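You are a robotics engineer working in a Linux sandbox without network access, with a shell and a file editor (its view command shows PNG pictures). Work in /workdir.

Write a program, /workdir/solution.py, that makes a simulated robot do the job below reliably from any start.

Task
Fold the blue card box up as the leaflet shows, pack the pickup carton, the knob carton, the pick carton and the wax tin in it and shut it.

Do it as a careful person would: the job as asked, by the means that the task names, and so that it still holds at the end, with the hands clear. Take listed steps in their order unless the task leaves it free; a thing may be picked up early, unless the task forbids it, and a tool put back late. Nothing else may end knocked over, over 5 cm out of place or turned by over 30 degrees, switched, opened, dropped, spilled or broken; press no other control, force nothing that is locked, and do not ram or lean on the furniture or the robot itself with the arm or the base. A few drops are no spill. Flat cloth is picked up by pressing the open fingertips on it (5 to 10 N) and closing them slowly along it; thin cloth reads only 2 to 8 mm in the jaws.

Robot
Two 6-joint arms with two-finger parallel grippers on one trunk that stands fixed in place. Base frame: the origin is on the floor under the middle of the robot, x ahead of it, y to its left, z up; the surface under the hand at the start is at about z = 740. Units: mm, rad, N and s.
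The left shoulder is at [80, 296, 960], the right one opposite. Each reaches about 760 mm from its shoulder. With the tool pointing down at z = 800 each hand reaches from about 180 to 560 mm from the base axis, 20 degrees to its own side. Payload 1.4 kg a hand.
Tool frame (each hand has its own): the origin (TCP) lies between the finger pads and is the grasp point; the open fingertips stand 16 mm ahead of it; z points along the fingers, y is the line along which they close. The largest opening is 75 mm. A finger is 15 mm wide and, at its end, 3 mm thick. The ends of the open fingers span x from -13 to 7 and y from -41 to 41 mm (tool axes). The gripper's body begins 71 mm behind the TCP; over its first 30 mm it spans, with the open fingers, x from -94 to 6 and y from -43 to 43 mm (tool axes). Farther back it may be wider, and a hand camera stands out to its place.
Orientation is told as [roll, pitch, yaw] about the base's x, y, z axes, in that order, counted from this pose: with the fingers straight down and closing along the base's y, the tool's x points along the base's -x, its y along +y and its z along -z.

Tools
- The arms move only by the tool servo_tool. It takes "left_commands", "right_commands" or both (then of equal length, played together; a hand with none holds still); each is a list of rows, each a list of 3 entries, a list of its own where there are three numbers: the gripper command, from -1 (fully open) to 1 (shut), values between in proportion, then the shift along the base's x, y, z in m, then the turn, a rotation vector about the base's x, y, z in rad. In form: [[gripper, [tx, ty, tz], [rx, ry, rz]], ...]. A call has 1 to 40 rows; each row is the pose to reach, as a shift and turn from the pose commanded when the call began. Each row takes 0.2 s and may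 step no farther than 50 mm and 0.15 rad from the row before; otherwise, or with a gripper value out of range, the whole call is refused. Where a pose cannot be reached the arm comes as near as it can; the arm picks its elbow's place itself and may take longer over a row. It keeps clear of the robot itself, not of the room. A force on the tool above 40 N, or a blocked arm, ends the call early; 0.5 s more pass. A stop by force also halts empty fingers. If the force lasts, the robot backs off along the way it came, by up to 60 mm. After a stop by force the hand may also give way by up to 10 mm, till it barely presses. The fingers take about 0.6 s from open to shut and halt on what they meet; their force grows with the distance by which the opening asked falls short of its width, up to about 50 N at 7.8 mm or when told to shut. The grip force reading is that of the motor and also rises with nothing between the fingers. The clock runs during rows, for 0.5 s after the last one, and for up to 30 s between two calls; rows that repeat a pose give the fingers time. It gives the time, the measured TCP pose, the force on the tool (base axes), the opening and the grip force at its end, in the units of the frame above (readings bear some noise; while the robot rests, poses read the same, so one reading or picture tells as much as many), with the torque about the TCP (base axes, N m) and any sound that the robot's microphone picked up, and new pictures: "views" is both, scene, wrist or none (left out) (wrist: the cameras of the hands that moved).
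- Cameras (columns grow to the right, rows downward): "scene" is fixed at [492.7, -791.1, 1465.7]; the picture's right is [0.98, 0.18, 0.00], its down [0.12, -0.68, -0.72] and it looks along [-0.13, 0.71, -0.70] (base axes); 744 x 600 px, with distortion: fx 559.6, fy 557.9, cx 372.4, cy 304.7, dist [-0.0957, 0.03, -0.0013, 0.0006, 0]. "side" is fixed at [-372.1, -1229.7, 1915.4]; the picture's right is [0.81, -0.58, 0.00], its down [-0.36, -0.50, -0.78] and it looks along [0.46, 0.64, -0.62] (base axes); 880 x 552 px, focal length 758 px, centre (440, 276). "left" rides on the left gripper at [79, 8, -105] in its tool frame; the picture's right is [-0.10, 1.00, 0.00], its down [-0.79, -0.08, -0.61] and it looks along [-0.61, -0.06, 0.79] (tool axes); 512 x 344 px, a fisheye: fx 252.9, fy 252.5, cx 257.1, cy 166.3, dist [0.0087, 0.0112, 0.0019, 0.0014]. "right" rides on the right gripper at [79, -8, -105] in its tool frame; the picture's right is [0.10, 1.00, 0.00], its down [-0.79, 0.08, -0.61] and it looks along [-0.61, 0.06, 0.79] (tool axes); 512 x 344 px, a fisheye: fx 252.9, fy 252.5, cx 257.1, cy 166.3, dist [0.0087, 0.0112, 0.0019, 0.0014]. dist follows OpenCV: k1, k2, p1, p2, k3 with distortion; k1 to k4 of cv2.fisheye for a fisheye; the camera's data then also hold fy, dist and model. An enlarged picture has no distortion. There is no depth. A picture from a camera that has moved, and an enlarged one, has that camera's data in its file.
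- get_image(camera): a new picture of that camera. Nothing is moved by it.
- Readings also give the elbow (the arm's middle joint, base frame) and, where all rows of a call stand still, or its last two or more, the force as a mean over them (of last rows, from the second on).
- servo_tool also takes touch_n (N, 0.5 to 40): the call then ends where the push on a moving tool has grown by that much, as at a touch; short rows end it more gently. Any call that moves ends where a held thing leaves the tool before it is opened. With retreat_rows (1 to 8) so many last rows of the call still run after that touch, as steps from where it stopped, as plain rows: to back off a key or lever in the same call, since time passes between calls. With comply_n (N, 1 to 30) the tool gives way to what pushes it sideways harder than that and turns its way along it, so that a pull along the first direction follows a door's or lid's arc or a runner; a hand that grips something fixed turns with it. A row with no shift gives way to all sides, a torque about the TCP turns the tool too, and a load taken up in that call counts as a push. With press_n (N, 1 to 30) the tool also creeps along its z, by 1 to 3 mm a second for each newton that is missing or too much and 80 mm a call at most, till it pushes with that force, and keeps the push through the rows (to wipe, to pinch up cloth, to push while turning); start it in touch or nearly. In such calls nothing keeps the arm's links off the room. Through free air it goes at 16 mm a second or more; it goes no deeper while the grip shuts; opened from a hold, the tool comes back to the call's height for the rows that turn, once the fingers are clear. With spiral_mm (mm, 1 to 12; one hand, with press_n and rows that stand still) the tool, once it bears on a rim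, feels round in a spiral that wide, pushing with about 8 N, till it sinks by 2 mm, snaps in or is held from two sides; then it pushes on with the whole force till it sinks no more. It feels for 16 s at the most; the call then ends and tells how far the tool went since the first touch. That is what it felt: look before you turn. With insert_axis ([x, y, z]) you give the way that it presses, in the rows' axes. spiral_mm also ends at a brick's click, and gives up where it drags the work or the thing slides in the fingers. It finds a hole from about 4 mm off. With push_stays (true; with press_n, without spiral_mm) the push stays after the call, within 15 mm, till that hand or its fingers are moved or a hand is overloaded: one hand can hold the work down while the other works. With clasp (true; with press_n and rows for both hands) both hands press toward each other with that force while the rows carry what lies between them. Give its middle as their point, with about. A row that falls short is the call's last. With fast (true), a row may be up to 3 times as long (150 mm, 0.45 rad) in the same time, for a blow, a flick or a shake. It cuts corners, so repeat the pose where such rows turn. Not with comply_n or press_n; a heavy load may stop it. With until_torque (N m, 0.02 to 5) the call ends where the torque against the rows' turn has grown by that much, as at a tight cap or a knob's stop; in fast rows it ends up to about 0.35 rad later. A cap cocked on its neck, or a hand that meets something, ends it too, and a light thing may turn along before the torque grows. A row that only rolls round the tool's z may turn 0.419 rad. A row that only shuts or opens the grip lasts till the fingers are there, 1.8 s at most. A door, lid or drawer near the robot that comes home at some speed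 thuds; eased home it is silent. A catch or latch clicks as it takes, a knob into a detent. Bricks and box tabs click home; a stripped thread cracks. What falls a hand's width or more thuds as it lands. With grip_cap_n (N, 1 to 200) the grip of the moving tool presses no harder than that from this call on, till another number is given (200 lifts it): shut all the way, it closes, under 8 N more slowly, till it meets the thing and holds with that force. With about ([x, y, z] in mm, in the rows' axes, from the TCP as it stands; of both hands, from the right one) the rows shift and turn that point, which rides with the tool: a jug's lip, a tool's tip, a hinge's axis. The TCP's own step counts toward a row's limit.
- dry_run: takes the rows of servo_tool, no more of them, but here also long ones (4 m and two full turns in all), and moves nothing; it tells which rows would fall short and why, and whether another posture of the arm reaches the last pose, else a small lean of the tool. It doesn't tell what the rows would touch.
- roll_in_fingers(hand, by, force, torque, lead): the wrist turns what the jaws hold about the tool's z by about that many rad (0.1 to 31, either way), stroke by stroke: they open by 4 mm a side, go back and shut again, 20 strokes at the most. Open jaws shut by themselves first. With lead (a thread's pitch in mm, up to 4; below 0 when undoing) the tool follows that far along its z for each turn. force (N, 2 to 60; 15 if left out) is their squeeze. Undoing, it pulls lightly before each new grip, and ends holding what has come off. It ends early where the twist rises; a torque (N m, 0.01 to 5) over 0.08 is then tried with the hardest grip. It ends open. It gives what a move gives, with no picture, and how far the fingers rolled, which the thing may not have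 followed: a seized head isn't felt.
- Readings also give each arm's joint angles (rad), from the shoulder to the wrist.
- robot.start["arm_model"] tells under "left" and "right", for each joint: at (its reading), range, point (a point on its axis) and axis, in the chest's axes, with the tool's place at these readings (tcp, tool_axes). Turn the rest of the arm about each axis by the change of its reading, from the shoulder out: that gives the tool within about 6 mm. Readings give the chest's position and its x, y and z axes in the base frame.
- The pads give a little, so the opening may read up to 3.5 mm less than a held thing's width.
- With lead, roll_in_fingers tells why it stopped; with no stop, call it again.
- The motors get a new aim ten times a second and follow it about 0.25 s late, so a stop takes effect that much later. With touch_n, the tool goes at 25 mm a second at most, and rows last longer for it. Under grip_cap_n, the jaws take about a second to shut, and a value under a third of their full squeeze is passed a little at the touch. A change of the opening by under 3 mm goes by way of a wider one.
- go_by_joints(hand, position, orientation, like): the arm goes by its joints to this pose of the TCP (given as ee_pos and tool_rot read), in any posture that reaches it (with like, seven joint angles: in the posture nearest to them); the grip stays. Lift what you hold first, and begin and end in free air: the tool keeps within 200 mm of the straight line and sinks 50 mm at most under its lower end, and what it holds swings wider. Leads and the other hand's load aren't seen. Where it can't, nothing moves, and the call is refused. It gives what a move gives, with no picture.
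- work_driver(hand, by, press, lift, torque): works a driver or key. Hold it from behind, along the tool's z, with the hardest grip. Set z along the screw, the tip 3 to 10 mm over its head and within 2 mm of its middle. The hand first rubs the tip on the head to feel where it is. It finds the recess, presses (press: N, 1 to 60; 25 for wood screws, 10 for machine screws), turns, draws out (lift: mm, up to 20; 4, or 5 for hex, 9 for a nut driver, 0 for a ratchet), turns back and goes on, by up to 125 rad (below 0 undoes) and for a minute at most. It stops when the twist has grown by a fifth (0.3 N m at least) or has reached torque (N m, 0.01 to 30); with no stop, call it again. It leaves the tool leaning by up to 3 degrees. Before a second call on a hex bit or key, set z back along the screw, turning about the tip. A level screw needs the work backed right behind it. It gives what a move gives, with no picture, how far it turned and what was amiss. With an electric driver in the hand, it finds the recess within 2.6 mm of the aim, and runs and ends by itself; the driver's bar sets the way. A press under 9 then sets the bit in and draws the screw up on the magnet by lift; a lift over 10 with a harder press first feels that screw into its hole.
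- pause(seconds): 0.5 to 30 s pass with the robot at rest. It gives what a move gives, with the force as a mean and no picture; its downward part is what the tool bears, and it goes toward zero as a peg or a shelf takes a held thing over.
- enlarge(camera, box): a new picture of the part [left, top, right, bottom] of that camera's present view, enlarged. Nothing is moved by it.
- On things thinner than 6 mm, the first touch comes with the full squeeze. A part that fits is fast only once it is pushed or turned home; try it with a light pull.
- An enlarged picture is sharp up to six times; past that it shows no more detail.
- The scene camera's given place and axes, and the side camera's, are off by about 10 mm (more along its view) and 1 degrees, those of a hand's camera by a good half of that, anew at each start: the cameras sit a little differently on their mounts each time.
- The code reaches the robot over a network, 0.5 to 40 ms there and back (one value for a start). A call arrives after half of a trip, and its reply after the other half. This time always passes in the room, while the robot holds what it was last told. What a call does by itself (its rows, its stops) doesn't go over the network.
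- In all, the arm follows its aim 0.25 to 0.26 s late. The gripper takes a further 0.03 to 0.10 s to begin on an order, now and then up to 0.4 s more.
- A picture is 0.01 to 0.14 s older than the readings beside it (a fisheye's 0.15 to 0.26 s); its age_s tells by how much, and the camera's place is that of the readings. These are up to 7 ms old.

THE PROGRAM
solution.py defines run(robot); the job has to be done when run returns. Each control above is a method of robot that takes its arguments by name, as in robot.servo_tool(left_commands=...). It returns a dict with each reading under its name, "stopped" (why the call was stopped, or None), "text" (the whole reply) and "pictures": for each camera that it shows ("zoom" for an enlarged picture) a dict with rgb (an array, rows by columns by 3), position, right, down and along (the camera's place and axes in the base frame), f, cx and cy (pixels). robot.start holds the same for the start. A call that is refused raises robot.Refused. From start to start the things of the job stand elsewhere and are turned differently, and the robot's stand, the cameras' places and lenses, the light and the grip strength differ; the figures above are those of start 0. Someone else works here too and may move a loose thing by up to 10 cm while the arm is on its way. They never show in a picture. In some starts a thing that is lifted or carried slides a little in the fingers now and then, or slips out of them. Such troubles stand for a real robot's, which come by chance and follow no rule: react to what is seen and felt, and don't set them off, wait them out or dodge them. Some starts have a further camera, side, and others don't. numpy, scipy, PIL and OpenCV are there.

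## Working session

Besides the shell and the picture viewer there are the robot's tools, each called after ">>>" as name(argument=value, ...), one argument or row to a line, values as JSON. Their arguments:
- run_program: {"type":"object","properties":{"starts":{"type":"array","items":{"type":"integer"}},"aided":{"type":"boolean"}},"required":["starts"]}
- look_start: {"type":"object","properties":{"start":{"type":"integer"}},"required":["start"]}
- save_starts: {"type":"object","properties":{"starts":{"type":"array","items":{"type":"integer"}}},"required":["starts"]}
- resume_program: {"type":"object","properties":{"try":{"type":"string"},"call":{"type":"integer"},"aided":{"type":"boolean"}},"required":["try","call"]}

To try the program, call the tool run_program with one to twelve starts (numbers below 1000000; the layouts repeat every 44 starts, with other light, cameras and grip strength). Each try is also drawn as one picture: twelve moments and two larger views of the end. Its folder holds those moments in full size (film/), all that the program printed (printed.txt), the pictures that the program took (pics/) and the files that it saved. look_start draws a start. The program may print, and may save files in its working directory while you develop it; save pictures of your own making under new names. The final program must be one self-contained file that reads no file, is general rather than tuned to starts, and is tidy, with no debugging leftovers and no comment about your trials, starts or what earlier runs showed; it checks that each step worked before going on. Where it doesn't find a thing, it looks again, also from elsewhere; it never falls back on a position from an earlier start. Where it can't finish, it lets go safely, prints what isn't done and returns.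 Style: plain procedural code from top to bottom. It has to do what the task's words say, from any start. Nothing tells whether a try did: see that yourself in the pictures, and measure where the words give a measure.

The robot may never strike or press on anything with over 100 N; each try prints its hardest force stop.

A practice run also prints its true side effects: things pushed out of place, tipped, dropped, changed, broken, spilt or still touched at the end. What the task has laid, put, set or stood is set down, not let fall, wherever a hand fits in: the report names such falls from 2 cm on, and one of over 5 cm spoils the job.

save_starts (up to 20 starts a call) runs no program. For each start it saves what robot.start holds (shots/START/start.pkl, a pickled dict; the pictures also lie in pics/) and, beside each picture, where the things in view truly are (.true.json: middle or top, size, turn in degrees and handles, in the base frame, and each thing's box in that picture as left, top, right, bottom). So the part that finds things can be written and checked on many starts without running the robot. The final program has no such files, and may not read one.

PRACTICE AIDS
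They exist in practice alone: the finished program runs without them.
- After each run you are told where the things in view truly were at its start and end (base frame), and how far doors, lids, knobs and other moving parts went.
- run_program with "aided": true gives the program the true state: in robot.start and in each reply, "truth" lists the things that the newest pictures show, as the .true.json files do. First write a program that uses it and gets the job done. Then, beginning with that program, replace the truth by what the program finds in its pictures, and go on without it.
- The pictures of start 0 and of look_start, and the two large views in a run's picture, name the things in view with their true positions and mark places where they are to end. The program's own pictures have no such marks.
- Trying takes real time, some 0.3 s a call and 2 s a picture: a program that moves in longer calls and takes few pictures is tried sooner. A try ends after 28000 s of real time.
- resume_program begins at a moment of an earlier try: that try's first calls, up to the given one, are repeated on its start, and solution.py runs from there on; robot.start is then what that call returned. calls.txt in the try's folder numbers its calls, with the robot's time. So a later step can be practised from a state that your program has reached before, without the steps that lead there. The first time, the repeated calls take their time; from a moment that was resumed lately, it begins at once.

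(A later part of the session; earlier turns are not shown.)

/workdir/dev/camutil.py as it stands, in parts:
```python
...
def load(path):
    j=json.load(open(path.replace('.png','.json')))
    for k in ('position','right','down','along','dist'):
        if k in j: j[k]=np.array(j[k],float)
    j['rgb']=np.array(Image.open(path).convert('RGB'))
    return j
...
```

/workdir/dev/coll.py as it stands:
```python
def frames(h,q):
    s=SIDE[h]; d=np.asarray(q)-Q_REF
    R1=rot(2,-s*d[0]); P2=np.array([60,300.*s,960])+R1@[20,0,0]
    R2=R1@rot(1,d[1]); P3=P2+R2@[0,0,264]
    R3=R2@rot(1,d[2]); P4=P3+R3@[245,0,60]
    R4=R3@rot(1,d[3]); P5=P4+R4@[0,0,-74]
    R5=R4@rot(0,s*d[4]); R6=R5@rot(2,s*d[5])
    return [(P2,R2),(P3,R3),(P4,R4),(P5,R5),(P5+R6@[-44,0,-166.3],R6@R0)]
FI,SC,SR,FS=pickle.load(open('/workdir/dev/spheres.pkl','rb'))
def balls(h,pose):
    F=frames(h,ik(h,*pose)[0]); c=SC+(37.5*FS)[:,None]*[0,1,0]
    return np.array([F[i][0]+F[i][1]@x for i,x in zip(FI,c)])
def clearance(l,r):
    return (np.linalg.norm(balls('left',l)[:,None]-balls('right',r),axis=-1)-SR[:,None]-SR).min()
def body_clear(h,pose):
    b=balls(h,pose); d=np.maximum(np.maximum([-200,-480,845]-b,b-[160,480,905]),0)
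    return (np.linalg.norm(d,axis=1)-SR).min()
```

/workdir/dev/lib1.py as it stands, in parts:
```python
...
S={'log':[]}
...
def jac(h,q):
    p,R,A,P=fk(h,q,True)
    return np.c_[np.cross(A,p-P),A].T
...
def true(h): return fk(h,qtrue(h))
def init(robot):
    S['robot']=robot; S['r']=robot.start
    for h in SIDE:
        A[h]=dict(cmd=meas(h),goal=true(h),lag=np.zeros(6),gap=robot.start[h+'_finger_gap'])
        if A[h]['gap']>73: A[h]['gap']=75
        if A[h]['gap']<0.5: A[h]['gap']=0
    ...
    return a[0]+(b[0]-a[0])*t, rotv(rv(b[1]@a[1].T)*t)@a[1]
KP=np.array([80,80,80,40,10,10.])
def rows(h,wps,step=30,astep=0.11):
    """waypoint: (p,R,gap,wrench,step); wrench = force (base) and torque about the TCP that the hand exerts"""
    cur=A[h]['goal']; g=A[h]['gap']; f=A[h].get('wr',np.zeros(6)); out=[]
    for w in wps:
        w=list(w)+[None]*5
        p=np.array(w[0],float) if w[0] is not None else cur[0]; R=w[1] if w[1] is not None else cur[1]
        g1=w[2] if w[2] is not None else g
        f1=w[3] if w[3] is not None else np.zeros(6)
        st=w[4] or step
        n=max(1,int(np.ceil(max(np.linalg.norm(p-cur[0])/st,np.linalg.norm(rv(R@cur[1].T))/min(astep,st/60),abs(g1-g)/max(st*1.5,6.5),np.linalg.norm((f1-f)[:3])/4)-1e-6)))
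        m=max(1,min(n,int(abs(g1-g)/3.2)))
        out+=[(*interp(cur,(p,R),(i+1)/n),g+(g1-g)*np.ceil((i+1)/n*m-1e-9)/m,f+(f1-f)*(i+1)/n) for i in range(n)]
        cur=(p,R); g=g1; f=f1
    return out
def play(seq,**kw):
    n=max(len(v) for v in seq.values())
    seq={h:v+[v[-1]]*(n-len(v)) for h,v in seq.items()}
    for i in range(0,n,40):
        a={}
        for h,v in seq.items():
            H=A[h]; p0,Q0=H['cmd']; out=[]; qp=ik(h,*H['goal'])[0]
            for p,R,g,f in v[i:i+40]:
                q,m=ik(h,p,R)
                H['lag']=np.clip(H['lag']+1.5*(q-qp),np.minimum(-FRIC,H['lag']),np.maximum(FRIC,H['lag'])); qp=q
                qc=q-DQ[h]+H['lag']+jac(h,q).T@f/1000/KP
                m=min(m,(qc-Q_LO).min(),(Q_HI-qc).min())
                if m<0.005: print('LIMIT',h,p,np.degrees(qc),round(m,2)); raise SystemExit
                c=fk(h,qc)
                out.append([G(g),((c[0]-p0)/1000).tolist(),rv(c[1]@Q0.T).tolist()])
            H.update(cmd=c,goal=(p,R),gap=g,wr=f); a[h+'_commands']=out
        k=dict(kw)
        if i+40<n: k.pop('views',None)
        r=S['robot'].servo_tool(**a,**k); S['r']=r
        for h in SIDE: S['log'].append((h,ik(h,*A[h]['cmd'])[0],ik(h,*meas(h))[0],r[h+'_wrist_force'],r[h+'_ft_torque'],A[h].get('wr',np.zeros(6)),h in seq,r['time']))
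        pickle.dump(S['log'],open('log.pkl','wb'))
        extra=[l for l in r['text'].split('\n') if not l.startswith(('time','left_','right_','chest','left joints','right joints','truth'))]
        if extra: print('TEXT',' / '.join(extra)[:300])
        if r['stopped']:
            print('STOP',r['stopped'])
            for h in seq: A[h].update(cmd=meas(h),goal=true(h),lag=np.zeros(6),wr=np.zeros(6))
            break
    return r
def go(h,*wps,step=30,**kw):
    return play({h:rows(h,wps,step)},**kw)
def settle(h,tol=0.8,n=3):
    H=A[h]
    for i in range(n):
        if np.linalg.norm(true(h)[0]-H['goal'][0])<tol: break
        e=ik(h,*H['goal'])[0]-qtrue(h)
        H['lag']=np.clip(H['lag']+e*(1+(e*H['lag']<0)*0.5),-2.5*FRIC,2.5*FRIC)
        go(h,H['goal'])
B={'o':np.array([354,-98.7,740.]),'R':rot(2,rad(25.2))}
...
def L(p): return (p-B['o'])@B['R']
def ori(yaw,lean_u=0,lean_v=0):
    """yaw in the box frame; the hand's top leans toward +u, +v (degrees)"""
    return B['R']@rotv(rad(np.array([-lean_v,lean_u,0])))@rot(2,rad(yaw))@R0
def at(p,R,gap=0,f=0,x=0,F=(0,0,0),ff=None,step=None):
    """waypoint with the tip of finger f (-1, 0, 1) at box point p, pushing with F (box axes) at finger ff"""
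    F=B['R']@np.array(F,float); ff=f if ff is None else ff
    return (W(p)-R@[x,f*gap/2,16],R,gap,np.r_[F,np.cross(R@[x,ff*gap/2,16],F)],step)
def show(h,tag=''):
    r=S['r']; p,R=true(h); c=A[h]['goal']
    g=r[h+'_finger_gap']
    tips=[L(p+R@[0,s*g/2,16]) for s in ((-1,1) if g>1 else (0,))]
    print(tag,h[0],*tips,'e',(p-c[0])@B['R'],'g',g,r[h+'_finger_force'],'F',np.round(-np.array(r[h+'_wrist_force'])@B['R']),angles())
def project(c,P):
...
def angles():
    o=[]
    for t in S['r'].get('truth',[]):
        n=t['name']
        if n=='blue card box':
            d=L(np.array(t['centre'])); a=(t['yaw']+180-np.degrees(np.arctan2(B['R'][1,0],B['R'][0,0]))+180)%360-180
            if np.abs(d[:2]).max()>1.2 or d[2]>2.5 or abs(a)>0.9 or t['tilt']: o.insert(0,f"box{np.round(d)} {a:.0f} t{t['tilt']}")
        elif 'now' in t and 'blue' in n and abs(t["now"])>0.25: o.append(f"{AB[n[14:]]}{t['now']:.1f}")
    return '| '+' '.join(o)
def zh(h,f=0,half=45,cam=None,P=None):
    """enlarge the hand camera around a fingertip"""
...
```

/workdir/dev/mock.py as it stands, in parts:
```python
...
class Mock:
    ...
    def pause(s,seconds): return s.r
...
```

>>> run_program(
  starts=[0],
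  aided=true,
)

```text
start 0: the program ran to its end; ended at 37 s after 31 calls; force stops 0; side effects: order box is still touched; picture: runs/017_start0/film.png
truly, at the start (base frame, mm): blue card box middle [354.0, -99.0, 741.0], turned -155.0 degrees; pickup carton middle [388.0, 181.0, 753.0], turned -76.0 degrees; blue card box inside top [355.0, -100.0, 743.0], turned -155.0 degrees; knob carton middle [244.0, 146.0, 752.0], turned -35.0 degrees; pick carton middle [293.0, 256.0, 749.0], turned 123.0 degrees; wax tin middle [518.0, 220.0, 749.0], turned 92.0 degrees; blue card box right front ear middle [192.0, -56.0, 741.0], turned to -0.0 degrees (shut 90.0, open 0.0); blue card box right side middle [238.0, -153.0, 741.0], turned to -0.0 degrees (shut 90.0, open 0.0); blue card box front wall middle [308.0, -1.0, 741.0], turned to -0.0 degrees (shut 90.0, open 0.0); blue card box wall top middle [295.0, 26.0, 741.0], turned to 0.0 degrees (shut 90.0, open 0.0); new roller middle [338.0, 360.0, 758.0], turned -70.0 degrees; blue card box inner wall middle [283.0, 53.0, 741.0], turned to 0.0 degrees (shut 90.0, open 0.0); blue card box right back ear middle [284.0, -250.0, 741.0], turned to 0.0 degrees (shut 90.0, open 0.0); blue card box back wall middle [400.0, -196.0, 741.0], turned to -0.0 degrees (shut 90.0, open 0.0); crank middle [353.0, 485.0, 805.0], turned -90.0 degrees; blue card box left front ear middle [424.0, 53.0, 741.0], turned to -0.0 degrees (shut 90.0, open 0.0)
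truly, at the end (base frame, mm): blue card box middle [366.0, -96.0, 741.0], turned -155.0 degrees; pickup carton middle [388.0, 181.0, 753.0], turned -76.0 degrees; blue card box inside top [367.0, -98.0, 743.0], turned -155.0 degrees; knob carton middle [244.0, 146.0, 752.0], turned -35.0 degrees; pick carton middle [293.0, 256.0, 749.0], turned 123.0 degrees; wax tin middle [518.0, 220.0, 749.0], turned 92.0 degrees; blue card box left side middle [482.0, -42.0, 742.0], turned to 0.2 degrees (shut 90.0, open 0.0); blue card box front wall middle [320.0, 2.0, 742.0], turned to 0.0 degrees (shut 90.0, open 0.0); blue card box left front ear middle [437.0, 55.0, 742.0], turned to 0.0 degrees (shut 90.0, open 0.0); blue card box right side middle [250.0, -150.0, 742.0], turned to 0.1 degrees (shut 90.0, open 0.0); blue card box wall top middle [308.0, 29.0, 742.0], turned to 0.0 degrees (shut 90.0, open 0.0); blue card box right front ear middle [205.0, -53.0, 742.0], turned to 0.0 degrees (shut 90.0, open 0.0); blue card box inner wall middle [295.0, 56.0, 742.0], turned to -0.0 degrees (shut 90.0, open 0.0); blue card box back wall middle [412.0, -194.0, 741.0], turned to 0.0 degrees (shut 90.0, open 0.0); blue card box left back ear middle [528.0, -139.0, 742.0], turned to 0.1 degrees (shut 90.0, open 0.0); blue card box right back ear middle [296.0, -248.0, 742.0], turned to 0.1 degrees (shut 90.0, open 0.0)
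truly, parts that move: blue card box right front ear turns from 90 (shut) to 0 (open) degrees: -0 at the start, -0 to -0 on the way, 0 at the end; blue card box right side turns from 90 (shut) to 0 (open) degrees: -0 at the start, -0 to 0.1 on the way, 0.1 at the end; blue card box front wall turns from 90 (shut) to 0 (open) degrees: -0 at the start, -0 to -0 on the way, 0 at the end; blue card box wall top turns from 90 (shut) to 0 (open) degrees: 0 at the start, 0 to 0 on the way, 0 at the end; blue card box inner wall turns from 90 (shut) to 0 (open) degrees: 0 at the start, 0 to 0 on the way, -0 at the end; blue card box right back ear turns from 90 (shut) to 0 (open) degrees: 0 at the start, 0 to 0.1 on the way, 0.1 at the end; blue card box back wall turns from 90 (shut) to 0 (open) degrees: -0 at the start, -0 to -0 on the way, 0 at the end; blue card box left front ear turns from 90 (shut) to 0 (open) degrees: -0 at the start, -0 to -0 on the way, 0 at the end
hold l [-30.9  23.2   2.7] e [-0.9  1.3 -1.4] g 0.0 35.3 F [  1.  -4. -23.] | 
push r [82.1  9.9  2. ] [154.2  12.8  -2.7] e [ 0.7  1.2 -3.5] g 72.3 3.4 F [-3.  1. -8.] | box[ 6. -2.  1.] -0 t0
0 r [82.9  9.9  2.5] [155.   12.8  -2. ] e [ 1.4  1.2 -2.9] g 72.3 2.8 F [-9.  1. -5.] | box[ 6. -2.  1.] -0 t0
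2 r [82.8  9.9  2.8] [154.9  12.9  -1.7] e [ 1.4  1.2 -2.6] g 72.3 2.1 F [-0.  2. -4.] | box[ 6. -2.  1.] -0 t0
4 r [82.6 10.2  3.4] [154.9  13.2  -1.1] e [ 1.2  1.6 -2. ] g 72.5 2.9 F [-5.  1. -1.] | box[ 6. -2.  1.] -0 t0
6 r [82.8 10.2  3.5] [154.9  13.3  -0.8] e [ 1.3  1.6 -1.8] g 72.3 3.0 F [-5.  2. -1.] | box[ 6. -2.  1.] -0 t0
8 r [83.4 10.   4.4] [155.7  13.    0.2] e [ 2.   1.3 -0.8] g 72.5 3.1 F [-15.   1.   2.] | box[ 6. -2.  1.] -0 t0 S+0.6
10 r [83.4 10.   4.9] [155.5  13.1   0.7] e [ 1.9  1.4 -0.3] g 72.3 2.2 F [-1.  2.  2.] | box[ 6. -2.  1.] -0 t0 S+1.2
12 r [53.3 17.6 16. ] [123.9  23.1   4.1] e [-27.2   9.7   6.7] g 71.8 0.1 F [-9.  1.  2.] | box[10. -3.  1.] -0 t0 S+0.4
14 r [44.9 22.3 22. ] [115.1  28.5   8.1] e [-35.3  14.4  11.6] g 71.8 0.0 F [-10.  -0.   3.] | box[12. -3.  1.] -0 t0 S+0.3
 l [-13.6  22.3   3.6] e [15.4  0.3 -1. ] g 0.0 35.0 F [  8.  -2. -17.] | box[12. -3.  1.] -0 t0 S+0.3
off r [62.5 31.5 12.7] [134.   31.5   6.2] e [-1.1  2.7 -1.8] g 71.8 0.0 F [-11.  -0.   2.] | box[12. -3.  1.] -0 t0 S+0.3
10s r [61.8 31.4 12.6] [133.3  31.2   6. ] e [-1.7  2.6 -2. ] g 71.8 0.0 F [-6.  1.  1.] | box[12. -3.  1.] -0 t0
```

```bash
cd /workdir; python3 dev/mont.py last '*zoom' 5 300 0.6
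```

```text
/workdir/runs/017_start0 9
```

View /tmp/m.png

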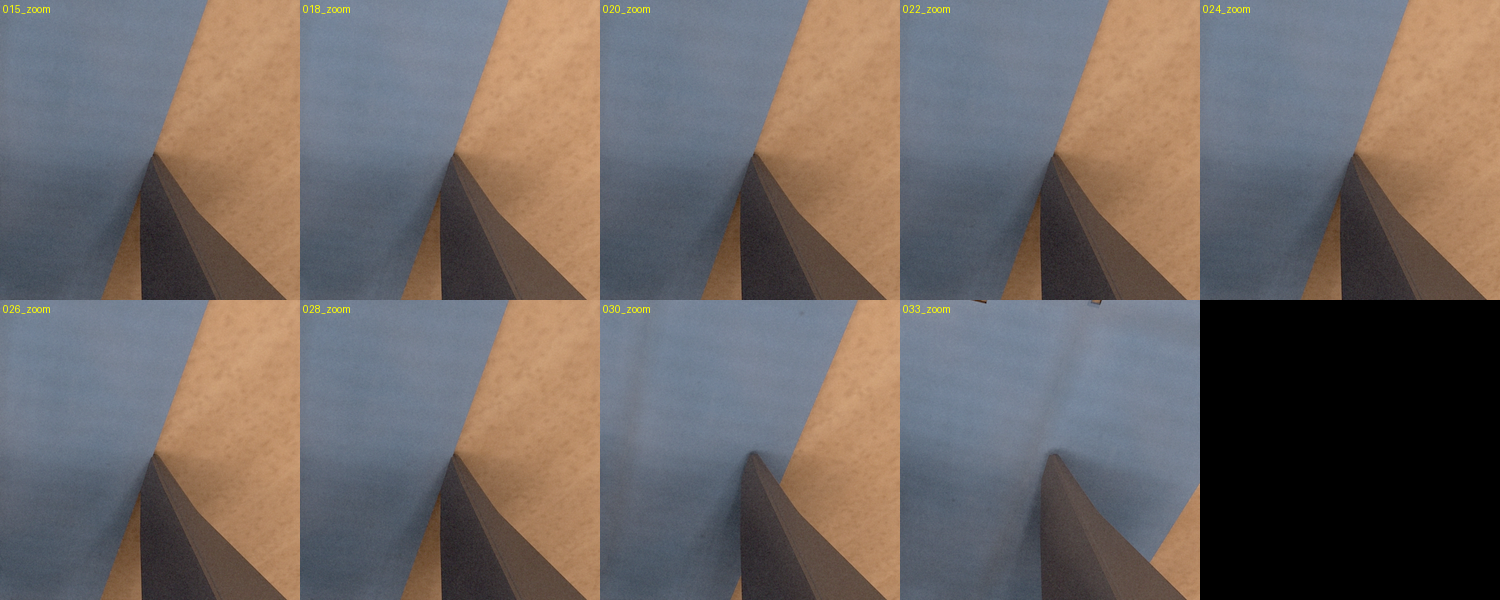

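```bash
cd /workdir; cat > /tmp/a.py <<'EOF'
exec(open('/workdir/dev/lib1.py').read())
import glob
D=pickle.load(open(sorted(glob.glob('/workdir/runs/*'))[-1]+'/log.pkl','rb'))
np.set_printoptions(precision=1,suppress=True,linewidth=190)
for h,qc,q,F,T,wr,mv,t in D:
    if h!='right' or t<12: continue
    w=np.linalg.solve(jac(h,q).T,KP*(qc-q)*1000)
    tau=-jac(h,q).T@np.r_[F,np.array(T)*1000]/1000
    print(round(t,1),'dq',np.degrees(qc-q),'tau',KP*(qc-q),'read',tau,'impl',w[:3]@B['R'],'read',-np.array(F)@B['R'],np.round(-np.array(T)@B['R'],2).tolist())
EOF
python3 /tmp/a.py; python3 - <<'EOF'
import pickle
s=pickle.load(open('/workdir/shots/0/start.pkl','rb'))
print(s.keys()); print(s['text'][:3000])
EOF
```

```text
13.0 dq [ 0.1  1.  -0.2  0.  -0.3  0.2] tau [ 0.1  1.4 -0.2  0.  -0.1  0. ] read [-0.2  0.  -0.8 -0.9  0.   0.2] impl [10.4  0.7 -1.9] read [ 3.4  0.3 -1.6] [0.04, -0.08, -0.05]
13.7 dq [-0.1  1.1 -1.3  0.6 -0.3  0. ] tau [-0.1  1.6 -1.9  0.4 -0.1  0. ] read [-0.6 -1.  -2.4 -2.1  0.   0.4] impl [31.6  0.8  0.5] read [ 8.9 -0.  -1.6] [0.06, 0.04, 0.03]
14.4 dq [-0.1  0.8 -0.5  0.3 -0.4 -0.2] tau [-0.2  1.1 -0.8  0.2 -0.1 -0. ] read [-0.1 -1.5 -2.7 -2.1 -0.2  0.4] impl [16.   0.1 -0.2] read [ 9.3  1.  -0.4] [0.06, 0.09, 0.0]
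15.2 dq [-0.1  0.2  0.3 -0.1 -0.4 -0.3] tau [-0.1  0.3  0.4 -0.1 -0.1 -0.1] read [ 0.1  0.9  1.5  1.2  0.  -0.2] impl [-3.4 -0.5 -1.1] read [-5.  -0.4  0. ] [0.03, -0.01, 0.01]
16.3 dq [-0.1 -0.1  0.8 -0.5 -0.1 -0.2] tau [-0.1 -0.2  1.1 -0.3 -0.  -0. ] read [ 0.6  2.2  3.4  2.5 -0.  -0.4] impl [-14.5  -0.7  -1.5] read [-10.5  -0.3  -0.3] [0.06, 0.03, -0.02]
18.0 dq [ 0.8  3.3  3.5  8.9 -0.1 -2.3] tau [ 1.1  4.7  4.9  6.2 -0.  -0.4] read [ 0.7  4.4  3.   1.   0.1 -0.3] impl [4.8 1.2 3.6] read [-2.8  0.8 -7.5] [0.09, 0.41, 0.17]
18.7 dq [ 0.8  2.7  3.3  8.8 -0.6 -2.3] tau [ 1.1  3.7  4.6  6.1 -0.1 -0.4] read [ 1.4  4.3  4.3  2.3 -0.  -0.5] impl [3.1 1.1 5.4] read [-9.3  1.5 -5. ] [0.02, 0.2, 0.11]
19.5 dq [ 0.8  2.   3.   8.7 -1.  -2.2] tau [ 1.2  2.7  4.1  6.1 -0.2 -0.4] read [ 0.9  2.1  1.3  0.4 -0.1 -0.1] impl [2.5 1.2 7.3] read [-0.5  1.6 -3.6] [0.02, 0.33, 0.12]
20.3 dq [ 0.8  1.4  2.4  8.7 -1.5 -2.3] tau [ 1.1  2.   3.3  6.1 -0.3 -0.4] read [ 0.9  1.8  2.1  1.4 -0.2 -0.4] impl [6.5 1.2 9.2] read [-4.9  1.  -1.4] [0.09, 0.24, 0.15]
21.0 dq [ 0.8  0.8  1.9  8.8 -1.9 -2.3] tau [ 1.1  1.2  2.6  6.2 -0.3 -0.4] read [ 1.4  1.9  2.3  1.5 -0.4 -0.3] impl [ 9.6  1.3 11.4] read [-5.4  2.  -1.4] [0.09, 0.23, 0.11]
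21.9 dq [ 0.9  0.2  1.6  8.7 -2.3 -2.3] tau [ 1.2  0.3  2.3  6.1 -0.4 -0.4] read [ 1.7  2.   4.4  3.6 -0.5 -0.8] impl [ 8.2  1.5 13.1] read [-15.1   1.2   2.2] [0.12, 0.03, 0.08]
22.6 dq [ 0.9 -0.4  1.2  8.6 -2.8 -2.3] tau [ 1.2 -0.6  1.7  6.  -0.5 -0.4] read [ 0.9 -0.5  0.2  0.5 -0.5 -0.2] impl [ 8.9  1.5 14.9] read [-1.4  1.5  2.1] [0.14, 0.21, 0.09]
23.4 dq [ 0.4 -0.6  0.3  2.4 -1.2 -0.9] tau [ 0.5 -0.8  0.4  1.7 -0.2 -0.2] read [ 1.1  1.   2.6  2.2 -0.3 -0.5] impl [0.2 0.7 5.2] read [-9.1  0.7  1.7] [0.12, 0.05, 0.06]
24.2 dq [ 0.2 -0.9 -0.2  0.3 -0.4 -0.5] tau [ 0.3 -1.3 -0.3  0.2 -0.1 -0.1] read [ 0.8  0.6  2.6  2.5 -0.2 -0.5] impl [-2.3  0.3  3. ] read [-10.3  -0.1   3.1] [0.06, -0.02, -0.03]
26.2 dq [ 0.2 -0.8  0.2 -0.1  0.4  0.3] tau [ 0.3 -1.1  0.2 -0.1  0.1  0.1] read [ 0.7  0.9  3.   2.5 -0.2 -0.5] impl [-7.1  0.3  1.6] read [-10.7  -0.5   2.4] [0.03, -0.07, -0.03]
dict_keys(['stopped', 'text', 'time', 'left_ee_pos', 'left_tool_rot', 'left_wrist_force', 'left_ft_torque', 'left_finger_gap', 'left_finger_force', 'left_joint angles', 'left_elbow', 'right_ee_pos', 'right_tool_rot', 'right_wrist_force', 'right_ft_torque', 'right_finger_gap', 'right_finger_force', 'right_joint angles', 'right_elbow', 'chest position', 'chest axes', 'pictures', 'arm_model'])
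time: 0.0
left_ee_pos: [316.2, 234.3, 1013.6]
left_tool_rot: [-0.009, -0.002, -0.002]
left_wrist_force: [-0.3, -0.6, 0.4]
left_ft_torque: [-0.02, -0.02, -0.03]
left_finger_gap: 75.0
left_finger_force: 0.1
left_joint angles: [0.211, 0.138, 0.0, 1.543, 1.457, 1.564, 0.211]
left_elbow: [115.1, 287.9, 1220.9]
right_ee_pos: [260.8, -77.2, 1003.7]
right_tool_rot: [0.01, 0.0, 0.005]
right_wrist_force: [0.5, -0.5, 0.0]
right_ft_torque: [0.02, 0.02, 0.02]
right_finger_gap: 75.0
right_finger_force: 0.1
right_joint angles: [0.735, 0.223, 0.0, 1.482, 1.429, 1.562, 0.73]
right_elbow: [117.9, -247.0, 1217.0]
chest position: [0.1, -0.1, 960.0]
chest axes: [[1.0, 0.0004, 0.0], [-0.0004, 1.0, 0.0], [0.0, 0.0, 1.0]]
```

```bash
cd /workdir; sed -i 's/KP=np.array(\[80,80,80,40,10,10.\])/KP=np.array([80,80,80,10,10,10.])/; s#np.linalg.norm((f1-f)\[:3\])/4#np.linalg.norm((f1-f)[:3])/3#' dev/lib1.py
cat > dev/e7.py <<'EOF'
def run(robot):
    init(robot); h='left'; v=30; N=-16
    go('right',at((60,-260,130),ori(0,0)))
    R=ori(-90,-2.4); g=72; c=-124
    go(h,at((0,150,150),ori(-60,0,10),g),at((c,v,60),R),at((c,v,20),R,g),at((c,v,8),R,g)); settle(h); show(h,'above')
    go(h,at((c,v,2),R,g,F=(0,0,N)),step=3); zh(h,0,55); show(h,'press')
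    for g in (68,64,60):
        go(h,at((c,v,2),R,g,F=(0,0,N)),step=3); show(h,g)
    zh(h,0,55)
    u=L(true(h)[0]+true(h)[1]@[0,S['r'][h+'_finger_gap']/2,16])[0]
    for a,g in ((1,56.5),(5,56.5),(12,53),(25,53),(40,49.5)):
        go(h,at((u,v,3),ori(-90,a),g,1,F=(0,0,N)),step=2); zh(h,0,55); show(h,a)
    go(h,at((u,v,3),ori(-90,a),70,1,F=(0,0,N)),step=3); zh(h,0,55); show(h,'open')
    S['r']=robot.pause(seconds=10); show(h,'10s')
EOF
cat dev/lib1.py dev/e7.py > solution.py; python3 dev/mock.py
```

```text
mock ok 15 calls 22 s
tight (call: arms, body) {2: (99, 7), 3: (99, 10), 4: (99, 9), 5: (99, 9), 6: (99, 6), 7: (99, 8), 8: (99, 8), 9: (99, 8)}
```

>>> run_program(
  starts=[0],
  aided=true,
)

```text
start 0: the program ran to its end; ended at 34 s after 24 calls; force stops 0; side effects: order box is still touched; picture: runs/018_start0/film.png
truly, at the start (base frame, mm): blue card box middle [354.0, -99.0, 741.0], turned -155.0 degrees; pickup carton middle [388.0, 181.0, 753.0], turned -76.0 degrees; blue card box inside top [355.0, -100.0, 743.0], turned -155.0 degrees; knob carton middle [244.0, 146.0, 752.0], turned -35.0 degrees; pick carton middle [293.0, 256.0, 749.0], turned 123.0 degrees; wax tin middle [518.0, 220.0, 749.0], turned 92.0 degrees; blue card box right front ear middle [192.0, -56.0, 741.0], turned to -0.0 degrees (shut 90.0, open 0.0); blue card box right side middle [238.0, -153.0, 741.0], turned to -0.0 degrees (shut 90.0, open 0.0); blue card box front wall middle [308.0, -1.0, 741.0], turned to -0.0 degrees (shut 90.0, open 0.0); blue card box wall top middle [295.0, 26.0, 741.0], turned to 0.0 degrees (shut 90.0, open 0.0); new roller middle [338.0, 360.0, 758.0], turned -70.0 degrees; blue card box inner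 wall middle [283.0, 53.0, 741.0], turned to 0.0 degrees (shut 90.0, open 0.0); blue card box right back ear middle [284.0, -250.0, 741.0], turned to 0.0 degrees (shut 90.0, open 0.0); blue card box back wall middle [400.0, -196.0, 741.0], turned to -0.0 degrees (shut 90.0, open 0.0); crank middle [353.0, 485.0, 805.0], turned -90.0 degrees; blue card box left front ear middle [424.0, 53.0, 741.0], turned to -0.0 degrees (shut 90.0, open 0.0)
truly, at the end (base frame, mm): blue card box middle [357.0, -98.0, 741.0], turned -155.0 degrees; pickup carton middle [388.0, 181.0, 753.0], turned -76.0 degrees; blue card box inside top [358.0, -100.0, 743.0], turned -155.0 degrees; knob carton middle [244.0, 146.0, 752.0], turned -35.0 degrees; pick carton middle [293.0, 256.0, 749.0], turned 123.0 degrees; wax tin middle [518.0, 220.0, 749.0], turned 92.0 degrees; blue card box right side middle [241.0, -152.0, 742.0], turned to 0.5 degrees (shut 90.0, open 0.0); blue card box right front ear middle [196.0, -55.0, 742.0], turned to 0.1 degrees (shut 90.0, open 0.0); blue card box right back ear middle [286.0, -250.0, 742.0], turned to 0.2 degrees (shut 90.0, open 0.0); blue card box front wall middle [311.0, 0.0, 742.0], turned to 0.5 degrees (shut 90.0, open 0.0); blue card box wall top middle [299.0, 27.0, 742.0], turned to -0.1 degrees (shut 90.0, open 0.0); blue card box left lid wing middle [554.0, -243.0, 742.0], turned to -0.0 degrees (shut 90.0, open 0.0); blue card box lid middle [446.0, -290.0, 742.0], turned to -0.0 degrees (shut 90.0, open 0.0); blue card box lid flap middle [488.0, -379.0, 742.0], turned to 0.0 degrees (shut 90.0, open 0.0); blue card box inner wall middle [286.0, 54.0, 742.0], turned to -0.1 degrees (shut 90.0, open 0.0); blue card box back wall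 middle [403.0, -196.0, 742.0], turned to 0.0 degrees (shut 90.0, open 0.0)
truly, parts that move: blue card box right front ear turns from 90 (shut) to 0 (open) degrees: -0 at the start, -0 to 0.1 on the way, 0.1 at the end; blue card box right side turns from 90 (shut) to 0 (open) degrees: -0 at the start, -0 to 8.8 on the way, 0.5 at the end; blue card box front wall turns from 90 (shut) to 0 (open) degrees: -0 at the start, -0 to 0.6 on the way, 0.5 at the end; blue card box wall top turns from 90 (shut) to 0 (open) degrees: 0 at the start, -0.1 to 0 on the way, -0.1 at the end; blue card box inner wall turns from 90 (shut) to 0 (open) degrees: 0 at the start, -0.1 to 0 on the way, -0.1 at the end; blue card box right back ear turns from 90 (shut) to 0 (open) degrees: 0 at the start, 0 to 0.2 on the way, 0.2 at the end; blue card box back wall turns from 90 (shut) to 0 (open) degrees: -0 at the start, -0 to 0.1 on the way, 0 at the end; blue card box left front ear turns from 90 (shut) to 0 (open) degrees: -0 at the start, -0 to -0 on the way, -0 at the end
above l [-158.6   31.3    3.6] [-86.2  31.2   6.8] e [ 1.6  1.2 -2.8] g 72.5 0.1 F [-0. -4. -0.] | 
press l [-159.2   30.1   -2.2] [-86.8  30.1   0.6] e [ 1.1  0.1 -2.8] g 72.5 0.0 F [  1.   7. -18.] | 
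68 l [-156.9   30.2   -2.4] [-88.2  30.3   0.4] e [ 1.5  0.3 -3. ] g 68.8 2.5 F [ -0.  -5. -15.] | 
64 l [-155.7   30.2   -2.4] [-90.7  30.3   0.4] e [ 0.8  0.3 -3. ] g 65.1 5.9 F [ -0.  -5. -17.] | 
60 l [-154.3   29.9   -2.2] [-93.1  30.    0.6] e [ 0.2 -0.  -2.8] g 61.3 6.9 F [ -1.  -5. -17.] | box[1. 0. 1.] -0 t0 S-0.5 FW0.4
1 l [-153.5   29.6    2.1] [-95.6  29.7   1. ] e [-3.2 -0.3 -1.9] g 57.9 7.2 F [  2.   7. -15.] | box[ 2. -0.  1.] -0 t0 S-4.7 FW0.4
5 l [-152.8   29.9    5.9] [-95.2  29.9   1. ] e [-2.8 -0.1 -2. ] g 57.8 6.6 F [  2.  -5. -14.] | box[ 2. -0.  1.] -0 t0 S-8.8 FW0.4
12 l [-149.2   29.7   12.5] [-98.1  29.5   1.1] e [-4.5 -0.3 -1.7] g 52.4 0.1 F [  0.  -3. -14.] | box[ 3. -1.  1.] -0 t0 S-0.5 FW0.6
25 l [-144.5   30.2   23. ] [-97.4  30.    0.9] e [-3.8  0.1 -2.3] g 52.0 0.1 F [  2.  -6. -14.] | box[ 3. -1.  1.] -0 t0 S-0.5 FW0.6
40 l [-134.1   29.9   31.6] [-97.1  29.9   0.6] e [-3.6 -0.2 -2.8] g 48.3 0.0 F [  4.  -9. -16.] | box[ 3. -1.  1.] -0 t0 S-0.5 FW0.5
open l [-151.4   29.6   47.6] [-99.4  29.5   1.5] e [-5.1 -0.4 -1.3] g 69.5 0.0 F [ -3.   9. -13.] | box[ 3. -1.  1.] -0 t0 S-0.5 FW0.5
10s l [-151.2   29.7   47.2] [-99.1  29.7   1.2] e [-4.9 -0.3 -1.6] g 69.5 0.0 F [  0.  -4. -15.] | box[ 3. -1.  1.] -0 t0 S-0.5 FW0.5
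```

```bash
cd /workdir; python3 dev/mont.py last '*zoom' 4 400 0.6
```

```text
/workdir/runs/018_start0 8
```

View /tmp/m.png

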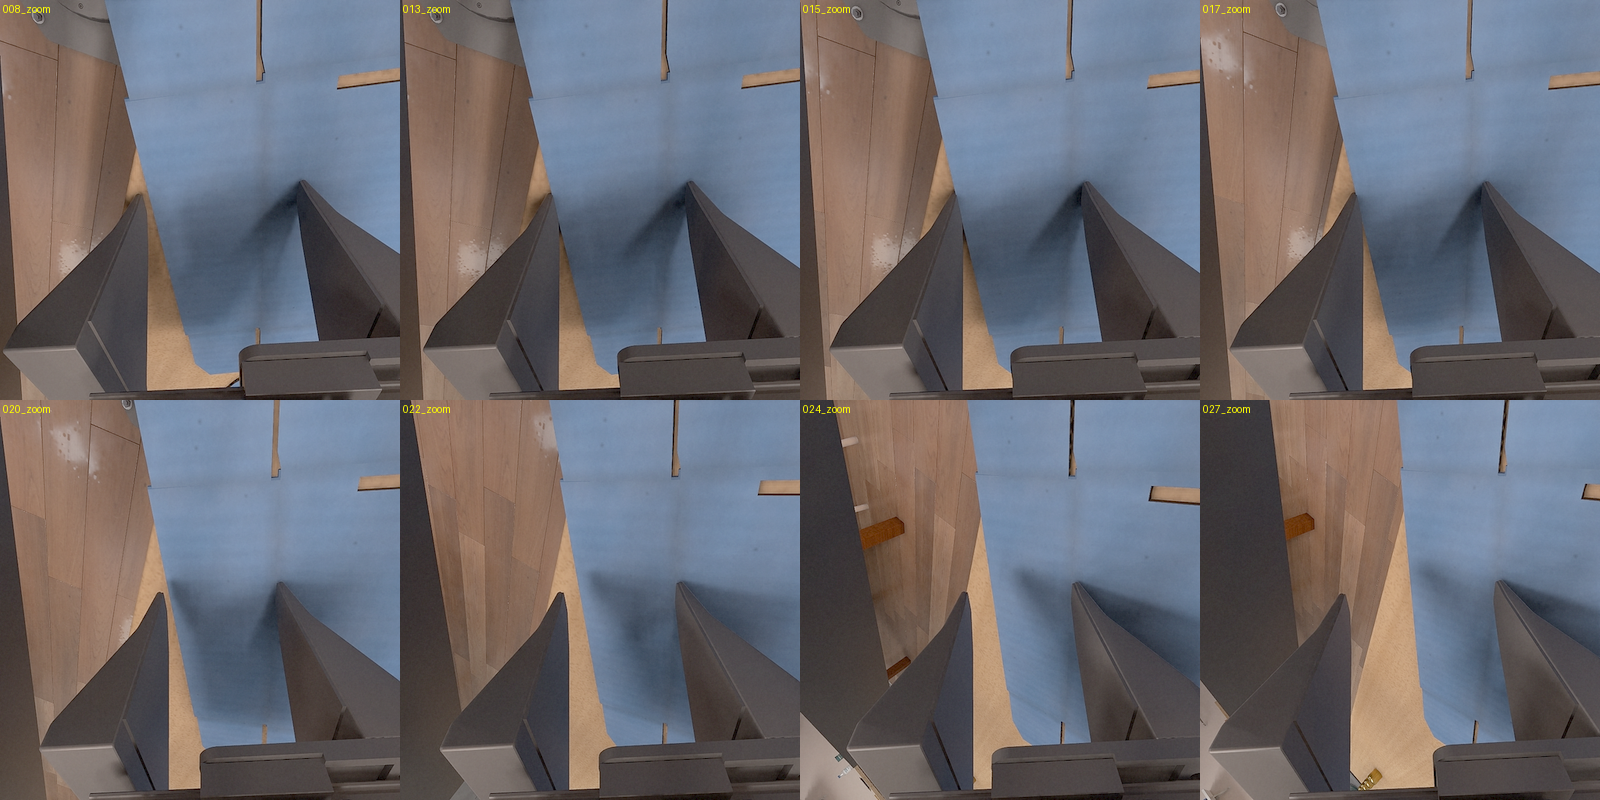

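```bash
cd /workdir; cat > dev/e7.py <<'EOF'
def run(robot):
    init(robot); h='left'; v=10; N=-25
    go('right',at((60,-260,130),ori(0,0)))
    R=ori(-90,-2.4); g=72; c=-124
    go(h,at((0,150,150),ori(-60,0,10),g),at((c,v,60),R),at((c,v,20),R,g),at((c,v,8),R,g)); settle(h)
    go(h,at((c,v,0),R,g,F=(0,0,N)),step=3); show(h,'press')
    for g in (68,64,60):
        go(h,at((c,v,0),R,g,F=(0,0,N)),step=3)
    show(h,g)
    u=L(true(h)[0]+true(h)[1]@[0,S['r'][h+'_finger_gap']/2,16])[0]
    for a,g,du in ((0,56.7,-2),(3,53.4,-4),(6,53.4,-4),(9,50.1,-6),(13,50.1,-6),(18,50.1,-6),(25,50.1,-6),(35,50.1,-6),(45,50.1,-6)):
        go(h,at((u+du,v,0),ori(-90,a),g,1,F=(0,0,N)),step=2); show(h,a)
        if a in (9,25,45): zh(h,0,55)
    go(h,at((u+du,v,0),ori(-90,a),70,1,F=(0,0,N)),step=3); zh(h,0,55); show(h,'open')
    S['r']=robot.pause(seconds=10); show(h,'10s')
EOF
cat dev/lib1.py dev/e7.py > solution.py; python3 dev/mock.py
```

```text
LIMIT left [ 250.6 -136.3  768. ] [ 55.2  97.   16.4  75.9  65.2 -15.7] -0.03
mock FAILED at call 18
tight (call: arms, body) {}
```

>>> run_program(
  starts=[0],
  aided=true,
)

```text
start 0: the program ran to its end; ended at 25 s after 19 calls; force stops 1, the hardest at 40 N; side effects: order box is still touched; order box right side is still touched; picture: runs/019_start0/film.png
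truly, at the start (base frame, mm): blue card box middle [354.0, -99.0, 741.0], turned -155.0 degrees; pickup carton middle [388.0, 181.0, 753.0], turned -76.0 degrees; blue card box inside top [355.0, -100.0, 743.0], turned -155.0 degrees; knob carton middle [244.0, 146.0, 752.0], turned -35.0 degrees; pick carton middle [293.0, 256.0, 749.0], turned 123.0 degrees; wax tin middle [518.0, 220.0, 749.0], turned 92.0 degrees; blue card box right front ear middle [192.0, -56.0, 741.0], turned to -0.0 degrees (shut 90.0, open 0.0); blue card box right side middle [238.0, -153.0, 741.0], turned to -0.0 degrees (shut 90.0, open 0.0); blue card box front wall middle [308.0, -1.0, 741.0], turned to -0.0 degrees (shut 90.0, open 0.0); blue card box wall top middle [295.0, 26.0, 741.0], turned to 0.0 degrees (shut 90.0, open 0.0); new roller middle [338.0, 360.0, 758.0], turned -70.0 degrees; blue card box inner wall middle [283.0, 53.0, 741.0], turned to 0.0 degrees (shut 90.0, open 0.0); blue card box right back ear middle [284.0, -250.0, 741.0], turned to 0.0 degrees (shut 90.0, open 0.0); blue card box back wall middle [400.0, -196.0, 741.0], turned to -0.0 degrees (shut 90.0, open 0.0); crank middle [353.0, 485.0, 805.0], turned -90.0 degrees; blue card box left front ear middle [424.0, 53.0, 741.0], turned to -0.0 degrees (shut 90.0, open 0.0)
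truly, at the end (base frame, mm): blue card box middle [354.0, -99.0, 742.0], turned -155.0 degrees; pickup carton middle [388.0, 181.0, 753.0], turned -76.0 degrees; blue card box inside top [355.0, -100.0, 743.0], turned -155.0 degrees; knob carton middle [244.0, 146.0, 752.0], turned -35.0 degrees; pick carton middle [293.0, 256.0, 749.0], turned 123.0 degrees; wax tin middle [518.0, 220.0, 749.0], turned 92.0 degrees; blue card box right side middle [238.0, -153.0, 742.0], turned to 0.4 degrees (shut 90.0, open 0.0); blue card box right front ear middle [193.0, -56.0, 742.0], turned to 0.4 degrees (shut 90.0, open 0.0); blue card box right back ear middle [284.0, -251.0, 742.0], turned to 1.0 degrees (shut 90.0, open 0.0); blue card box front wall middle [308.0, -1.0, 742.0], turned to 0.4 degrees (shut 90.0, open 0.0); blue card box left lid wing middle [552.0, -243.0, 742.0], turned to 0.0 degrees (shut 90.0, open 0.0); blue card box lid middle [444.0, -290.0, 742.0], turned to -0.1 degrees (shut 90.0, open 0.0); blue card box lid flap middle [486.0, -379.0, 742.0], turned to 0.0 degrees (shut 90.0, open 0.0); blue card box back wall middle [401.0, -197.0, 742.0], turned to 0.1 degrees (shut 90.0, open 0.0); blue card box wall top middle [295.0, 26.0, 742.0], turned to -0.0 degrees (shut 90.0, open 0.0); blue card box inner wall middle [283.0, 53.0, 742.0], turned to -0.0 degrees (shut 90.0, open 0.0)
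truly, parts that move: blue card box right front ear turns from 90 (shut) to 0 (open) degrees: -0 at the start, -0 to 0.4 on the way, 0.4 at the end; blue card box right side turns from 90 (shut) to 0 (open) degrees: -0 at the start, -0 to 2.6 on the way, 0.4 at the end; blue card box front wall turns from 90 (shut) to 0 (open) degrees: -0 at the start, -0 to 0.4 on the way, 0.4 at the end; blue card box wall top turns from 90 (shut) to 0 (open) degrees: 0 at the start, 0 to 0 on the way, -0 at the end; blue card box inner wall turns from 90 (shut) to 0 (open) degrees: 0 at the start, 0 to 0 on the way, -0 at the end; blue card box right back ear turns from 90 (shut) to 0 (open) degrees: 0 at the start, 0 to 1 on the way, 1 at the end; blue card box back wall turns from 90 (shut) to 0 (open) degrees: -0 at the start, -0 to 0.1 on the way, 0.1 at the end; blue card box left front ear turns from 90 (shut) to 0 (open) degrees: -0 at the start, -0 to -0 on the way, -0 at the end
press l [-160.9   13.5   -4. ] [-88.4  13.3  -1.2] e [-0.6  3.2 -2.6] g 72.5 0.2 F [  1.   2. -26.] | 
60 l [-157.2   13.2   -3.7] [-95.1  13.1  -1.1] e [-2.2  3.  -2.4] g 62.2 9.9 F [  1.  -5. -25.] | FE-0.3
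0 l [-157.3   14.    -2.1] [-97.9  13.9  -1.8] e [-2.3  3.8 -1.9] g 59.4 11.4 F [  2.   4. -25.] | S-2.6 FE-0.3
TEXT stops so far: 1, the hardest at 40 N / stopped in row 2 (left hand): the force on the tool passed its limit at 40 N (the readings are from after the stop); the commanded pose is now the measured one
STOP stopped in row 2 (left hand): the force on the tool passed its limit at 40 N (the readings are from after the stop); the commanded pose is now the measured one
3 l [-159.1   15.1    4.1] [-103.2   14.8    4.3] e [0. 0. 0.] g 55.9 0.5 F [ 1.  2. -1.] | S-0.9 FE-0.4 BE-1.0 FW0.4
TEXT stops so far: 1, the hardest at 40 N
6 l [-156.6   12.1    5.5] [-104.6   12.5   -1.2] e [-4.6  2.1 -0.7] g 52.5 0.0 F [  2.  -4. -27.] | S-0.5 FE-0.4 BE-1.0 FW0.4
TEXT stops so far: 1, the hardest at 40 N
9 l [-152.9   12.1    7. ] [-104.3   12.7   -1.7] e [-2.5  2.2 -1.3] g 49.4 0.1 F [  1.  -1. -27.] | S-0.4 FE-0.4 BE-1.0 FW0.4
TEXT stops so far: 1, the hardest at 40 N
13 l [-151.8   11.9   10.5] [-103.8   12.6   -1.5] e [-2.   2.  -1.2] g 49.4 0.1 F [  3.  -7. -27.] | S-0.4 FE-0.4 BE-1.0 FW0.4
TEXT stops so far: 1, the hardest at 40 N
18 l [-150.1   11.9   14.5] [-103.8   12.6   -1.5] e [-1.7  2.  -1.4] g 49.0 0.1 F [  2.  -6. -26.] | S-0.4 FE-0.4 BE-1.0 FW0.4
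TEXT stops so far: 1, the hardest at 40 N
25 l [-147.    12.    19.8] [-103.2   12.8   -1.6] e [-1.   2.2 -1.6] g 48.8 0.0 F [  1.  -3. -28.] | S-0.4 FE-0.4 BE-1.0 FW0.4
TEXT stops so far: 1, the hardest at 40 N
35 l [-142.2   11.8   26.7] [-103.1   12.8   -1.8] e [-0.8  2.1 -2.1] g 48.4 0.0 F [  2.  -2. -26.] | S-0.4 FE-0.4 BE-1.0 FW0.4
LIMIT left [ 249.5 -136.8  768. ] [ 55.3  97.   16.4  75.8  65.2 -15.6] -0.02
```

```bash
cd /workdir; python3 - <<'EOF'
s=open('/workdir/dev/lib1.py').read()
s=s.replace("'truth'))]","'truth','stops so far'))]")
s=s.replace("    print(tag,h[0],*tips,'e',(p-c[0])@B['R'],'g',g,r[h+'_finger_force'],'F',np.round(-np.array(r[h+'_wrist_force'])@B['R']),angles())",
"""    f=lambda a,n=1:'('+' '.join(f'{x:.{n}f}' for x in a)+')'
    print(tag,h[0],*map(f,tips),'e'+f((p-c[0])@B['R'],0),'g',g,r[h+'_finger_force'],'F'+f(-np.array(r[h+'_wrist_force'])@B['R'],0),angles())""")
s=s.replace('abs(t["now"])>0.25','abs(t["now"])>1.05')
open('/workdir/dev/lib1.py','w').write(s)
EOF
cat > dev/e7.py <<'EOF'
def run(robot):
    init(robot); h='left'; v=10; N=-18
    go('right',at((60,-260,130),ori(0,0)))
    R=ori(-90,-2.4); g=72; c=-124
    go(h,at((0,150,150),ori(-60,0,10),g),at((c,v,60),R),at((c,v,20),R,g),at((c,v,8),R,g)); settle(h)
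    go(h,at((c,v,0),R,g,F=(0,0,N)),step=3)
    for g in (68,64):
        go(h,at((c,v,0),R,g,F=(0,0,N)),step=3)
    show(h,g); g=60.5
    u=L(true(h)[0]+true(h)[1]@[0,S['r'][h+'_finger_gap']/2,16])[0]-3
    for a,g in ((-1.5,60.5),(0.5,57.2),(3,57.2),(5,57.2),(7,57.2),(9,57.2),(11,57.2),(13,57.2),(16,57.2),(19,57.2),(23,57.2),(27,57.2),(32,57.2),(38,57.2)):
        go(h,at((u,v,0),ori(-90,a),g,1,F=(0,0,N)),step=2); show(h,a)
        if S['r'][h+'_finger_force']<1: break
    go(h,at((u,v,0),ori(-90,a),70,1,F=(0,0,N)),step=3); show(h,'open')
    S['r']=robot.pause(seconds=10); show(h,'10s')
EOF
cat dev/lib1.py dev/e7.py > solution.py; python3 dev/mock.py
```

```text
mock ok 10 calls 14 s
tight (call: arms, body) {}
```

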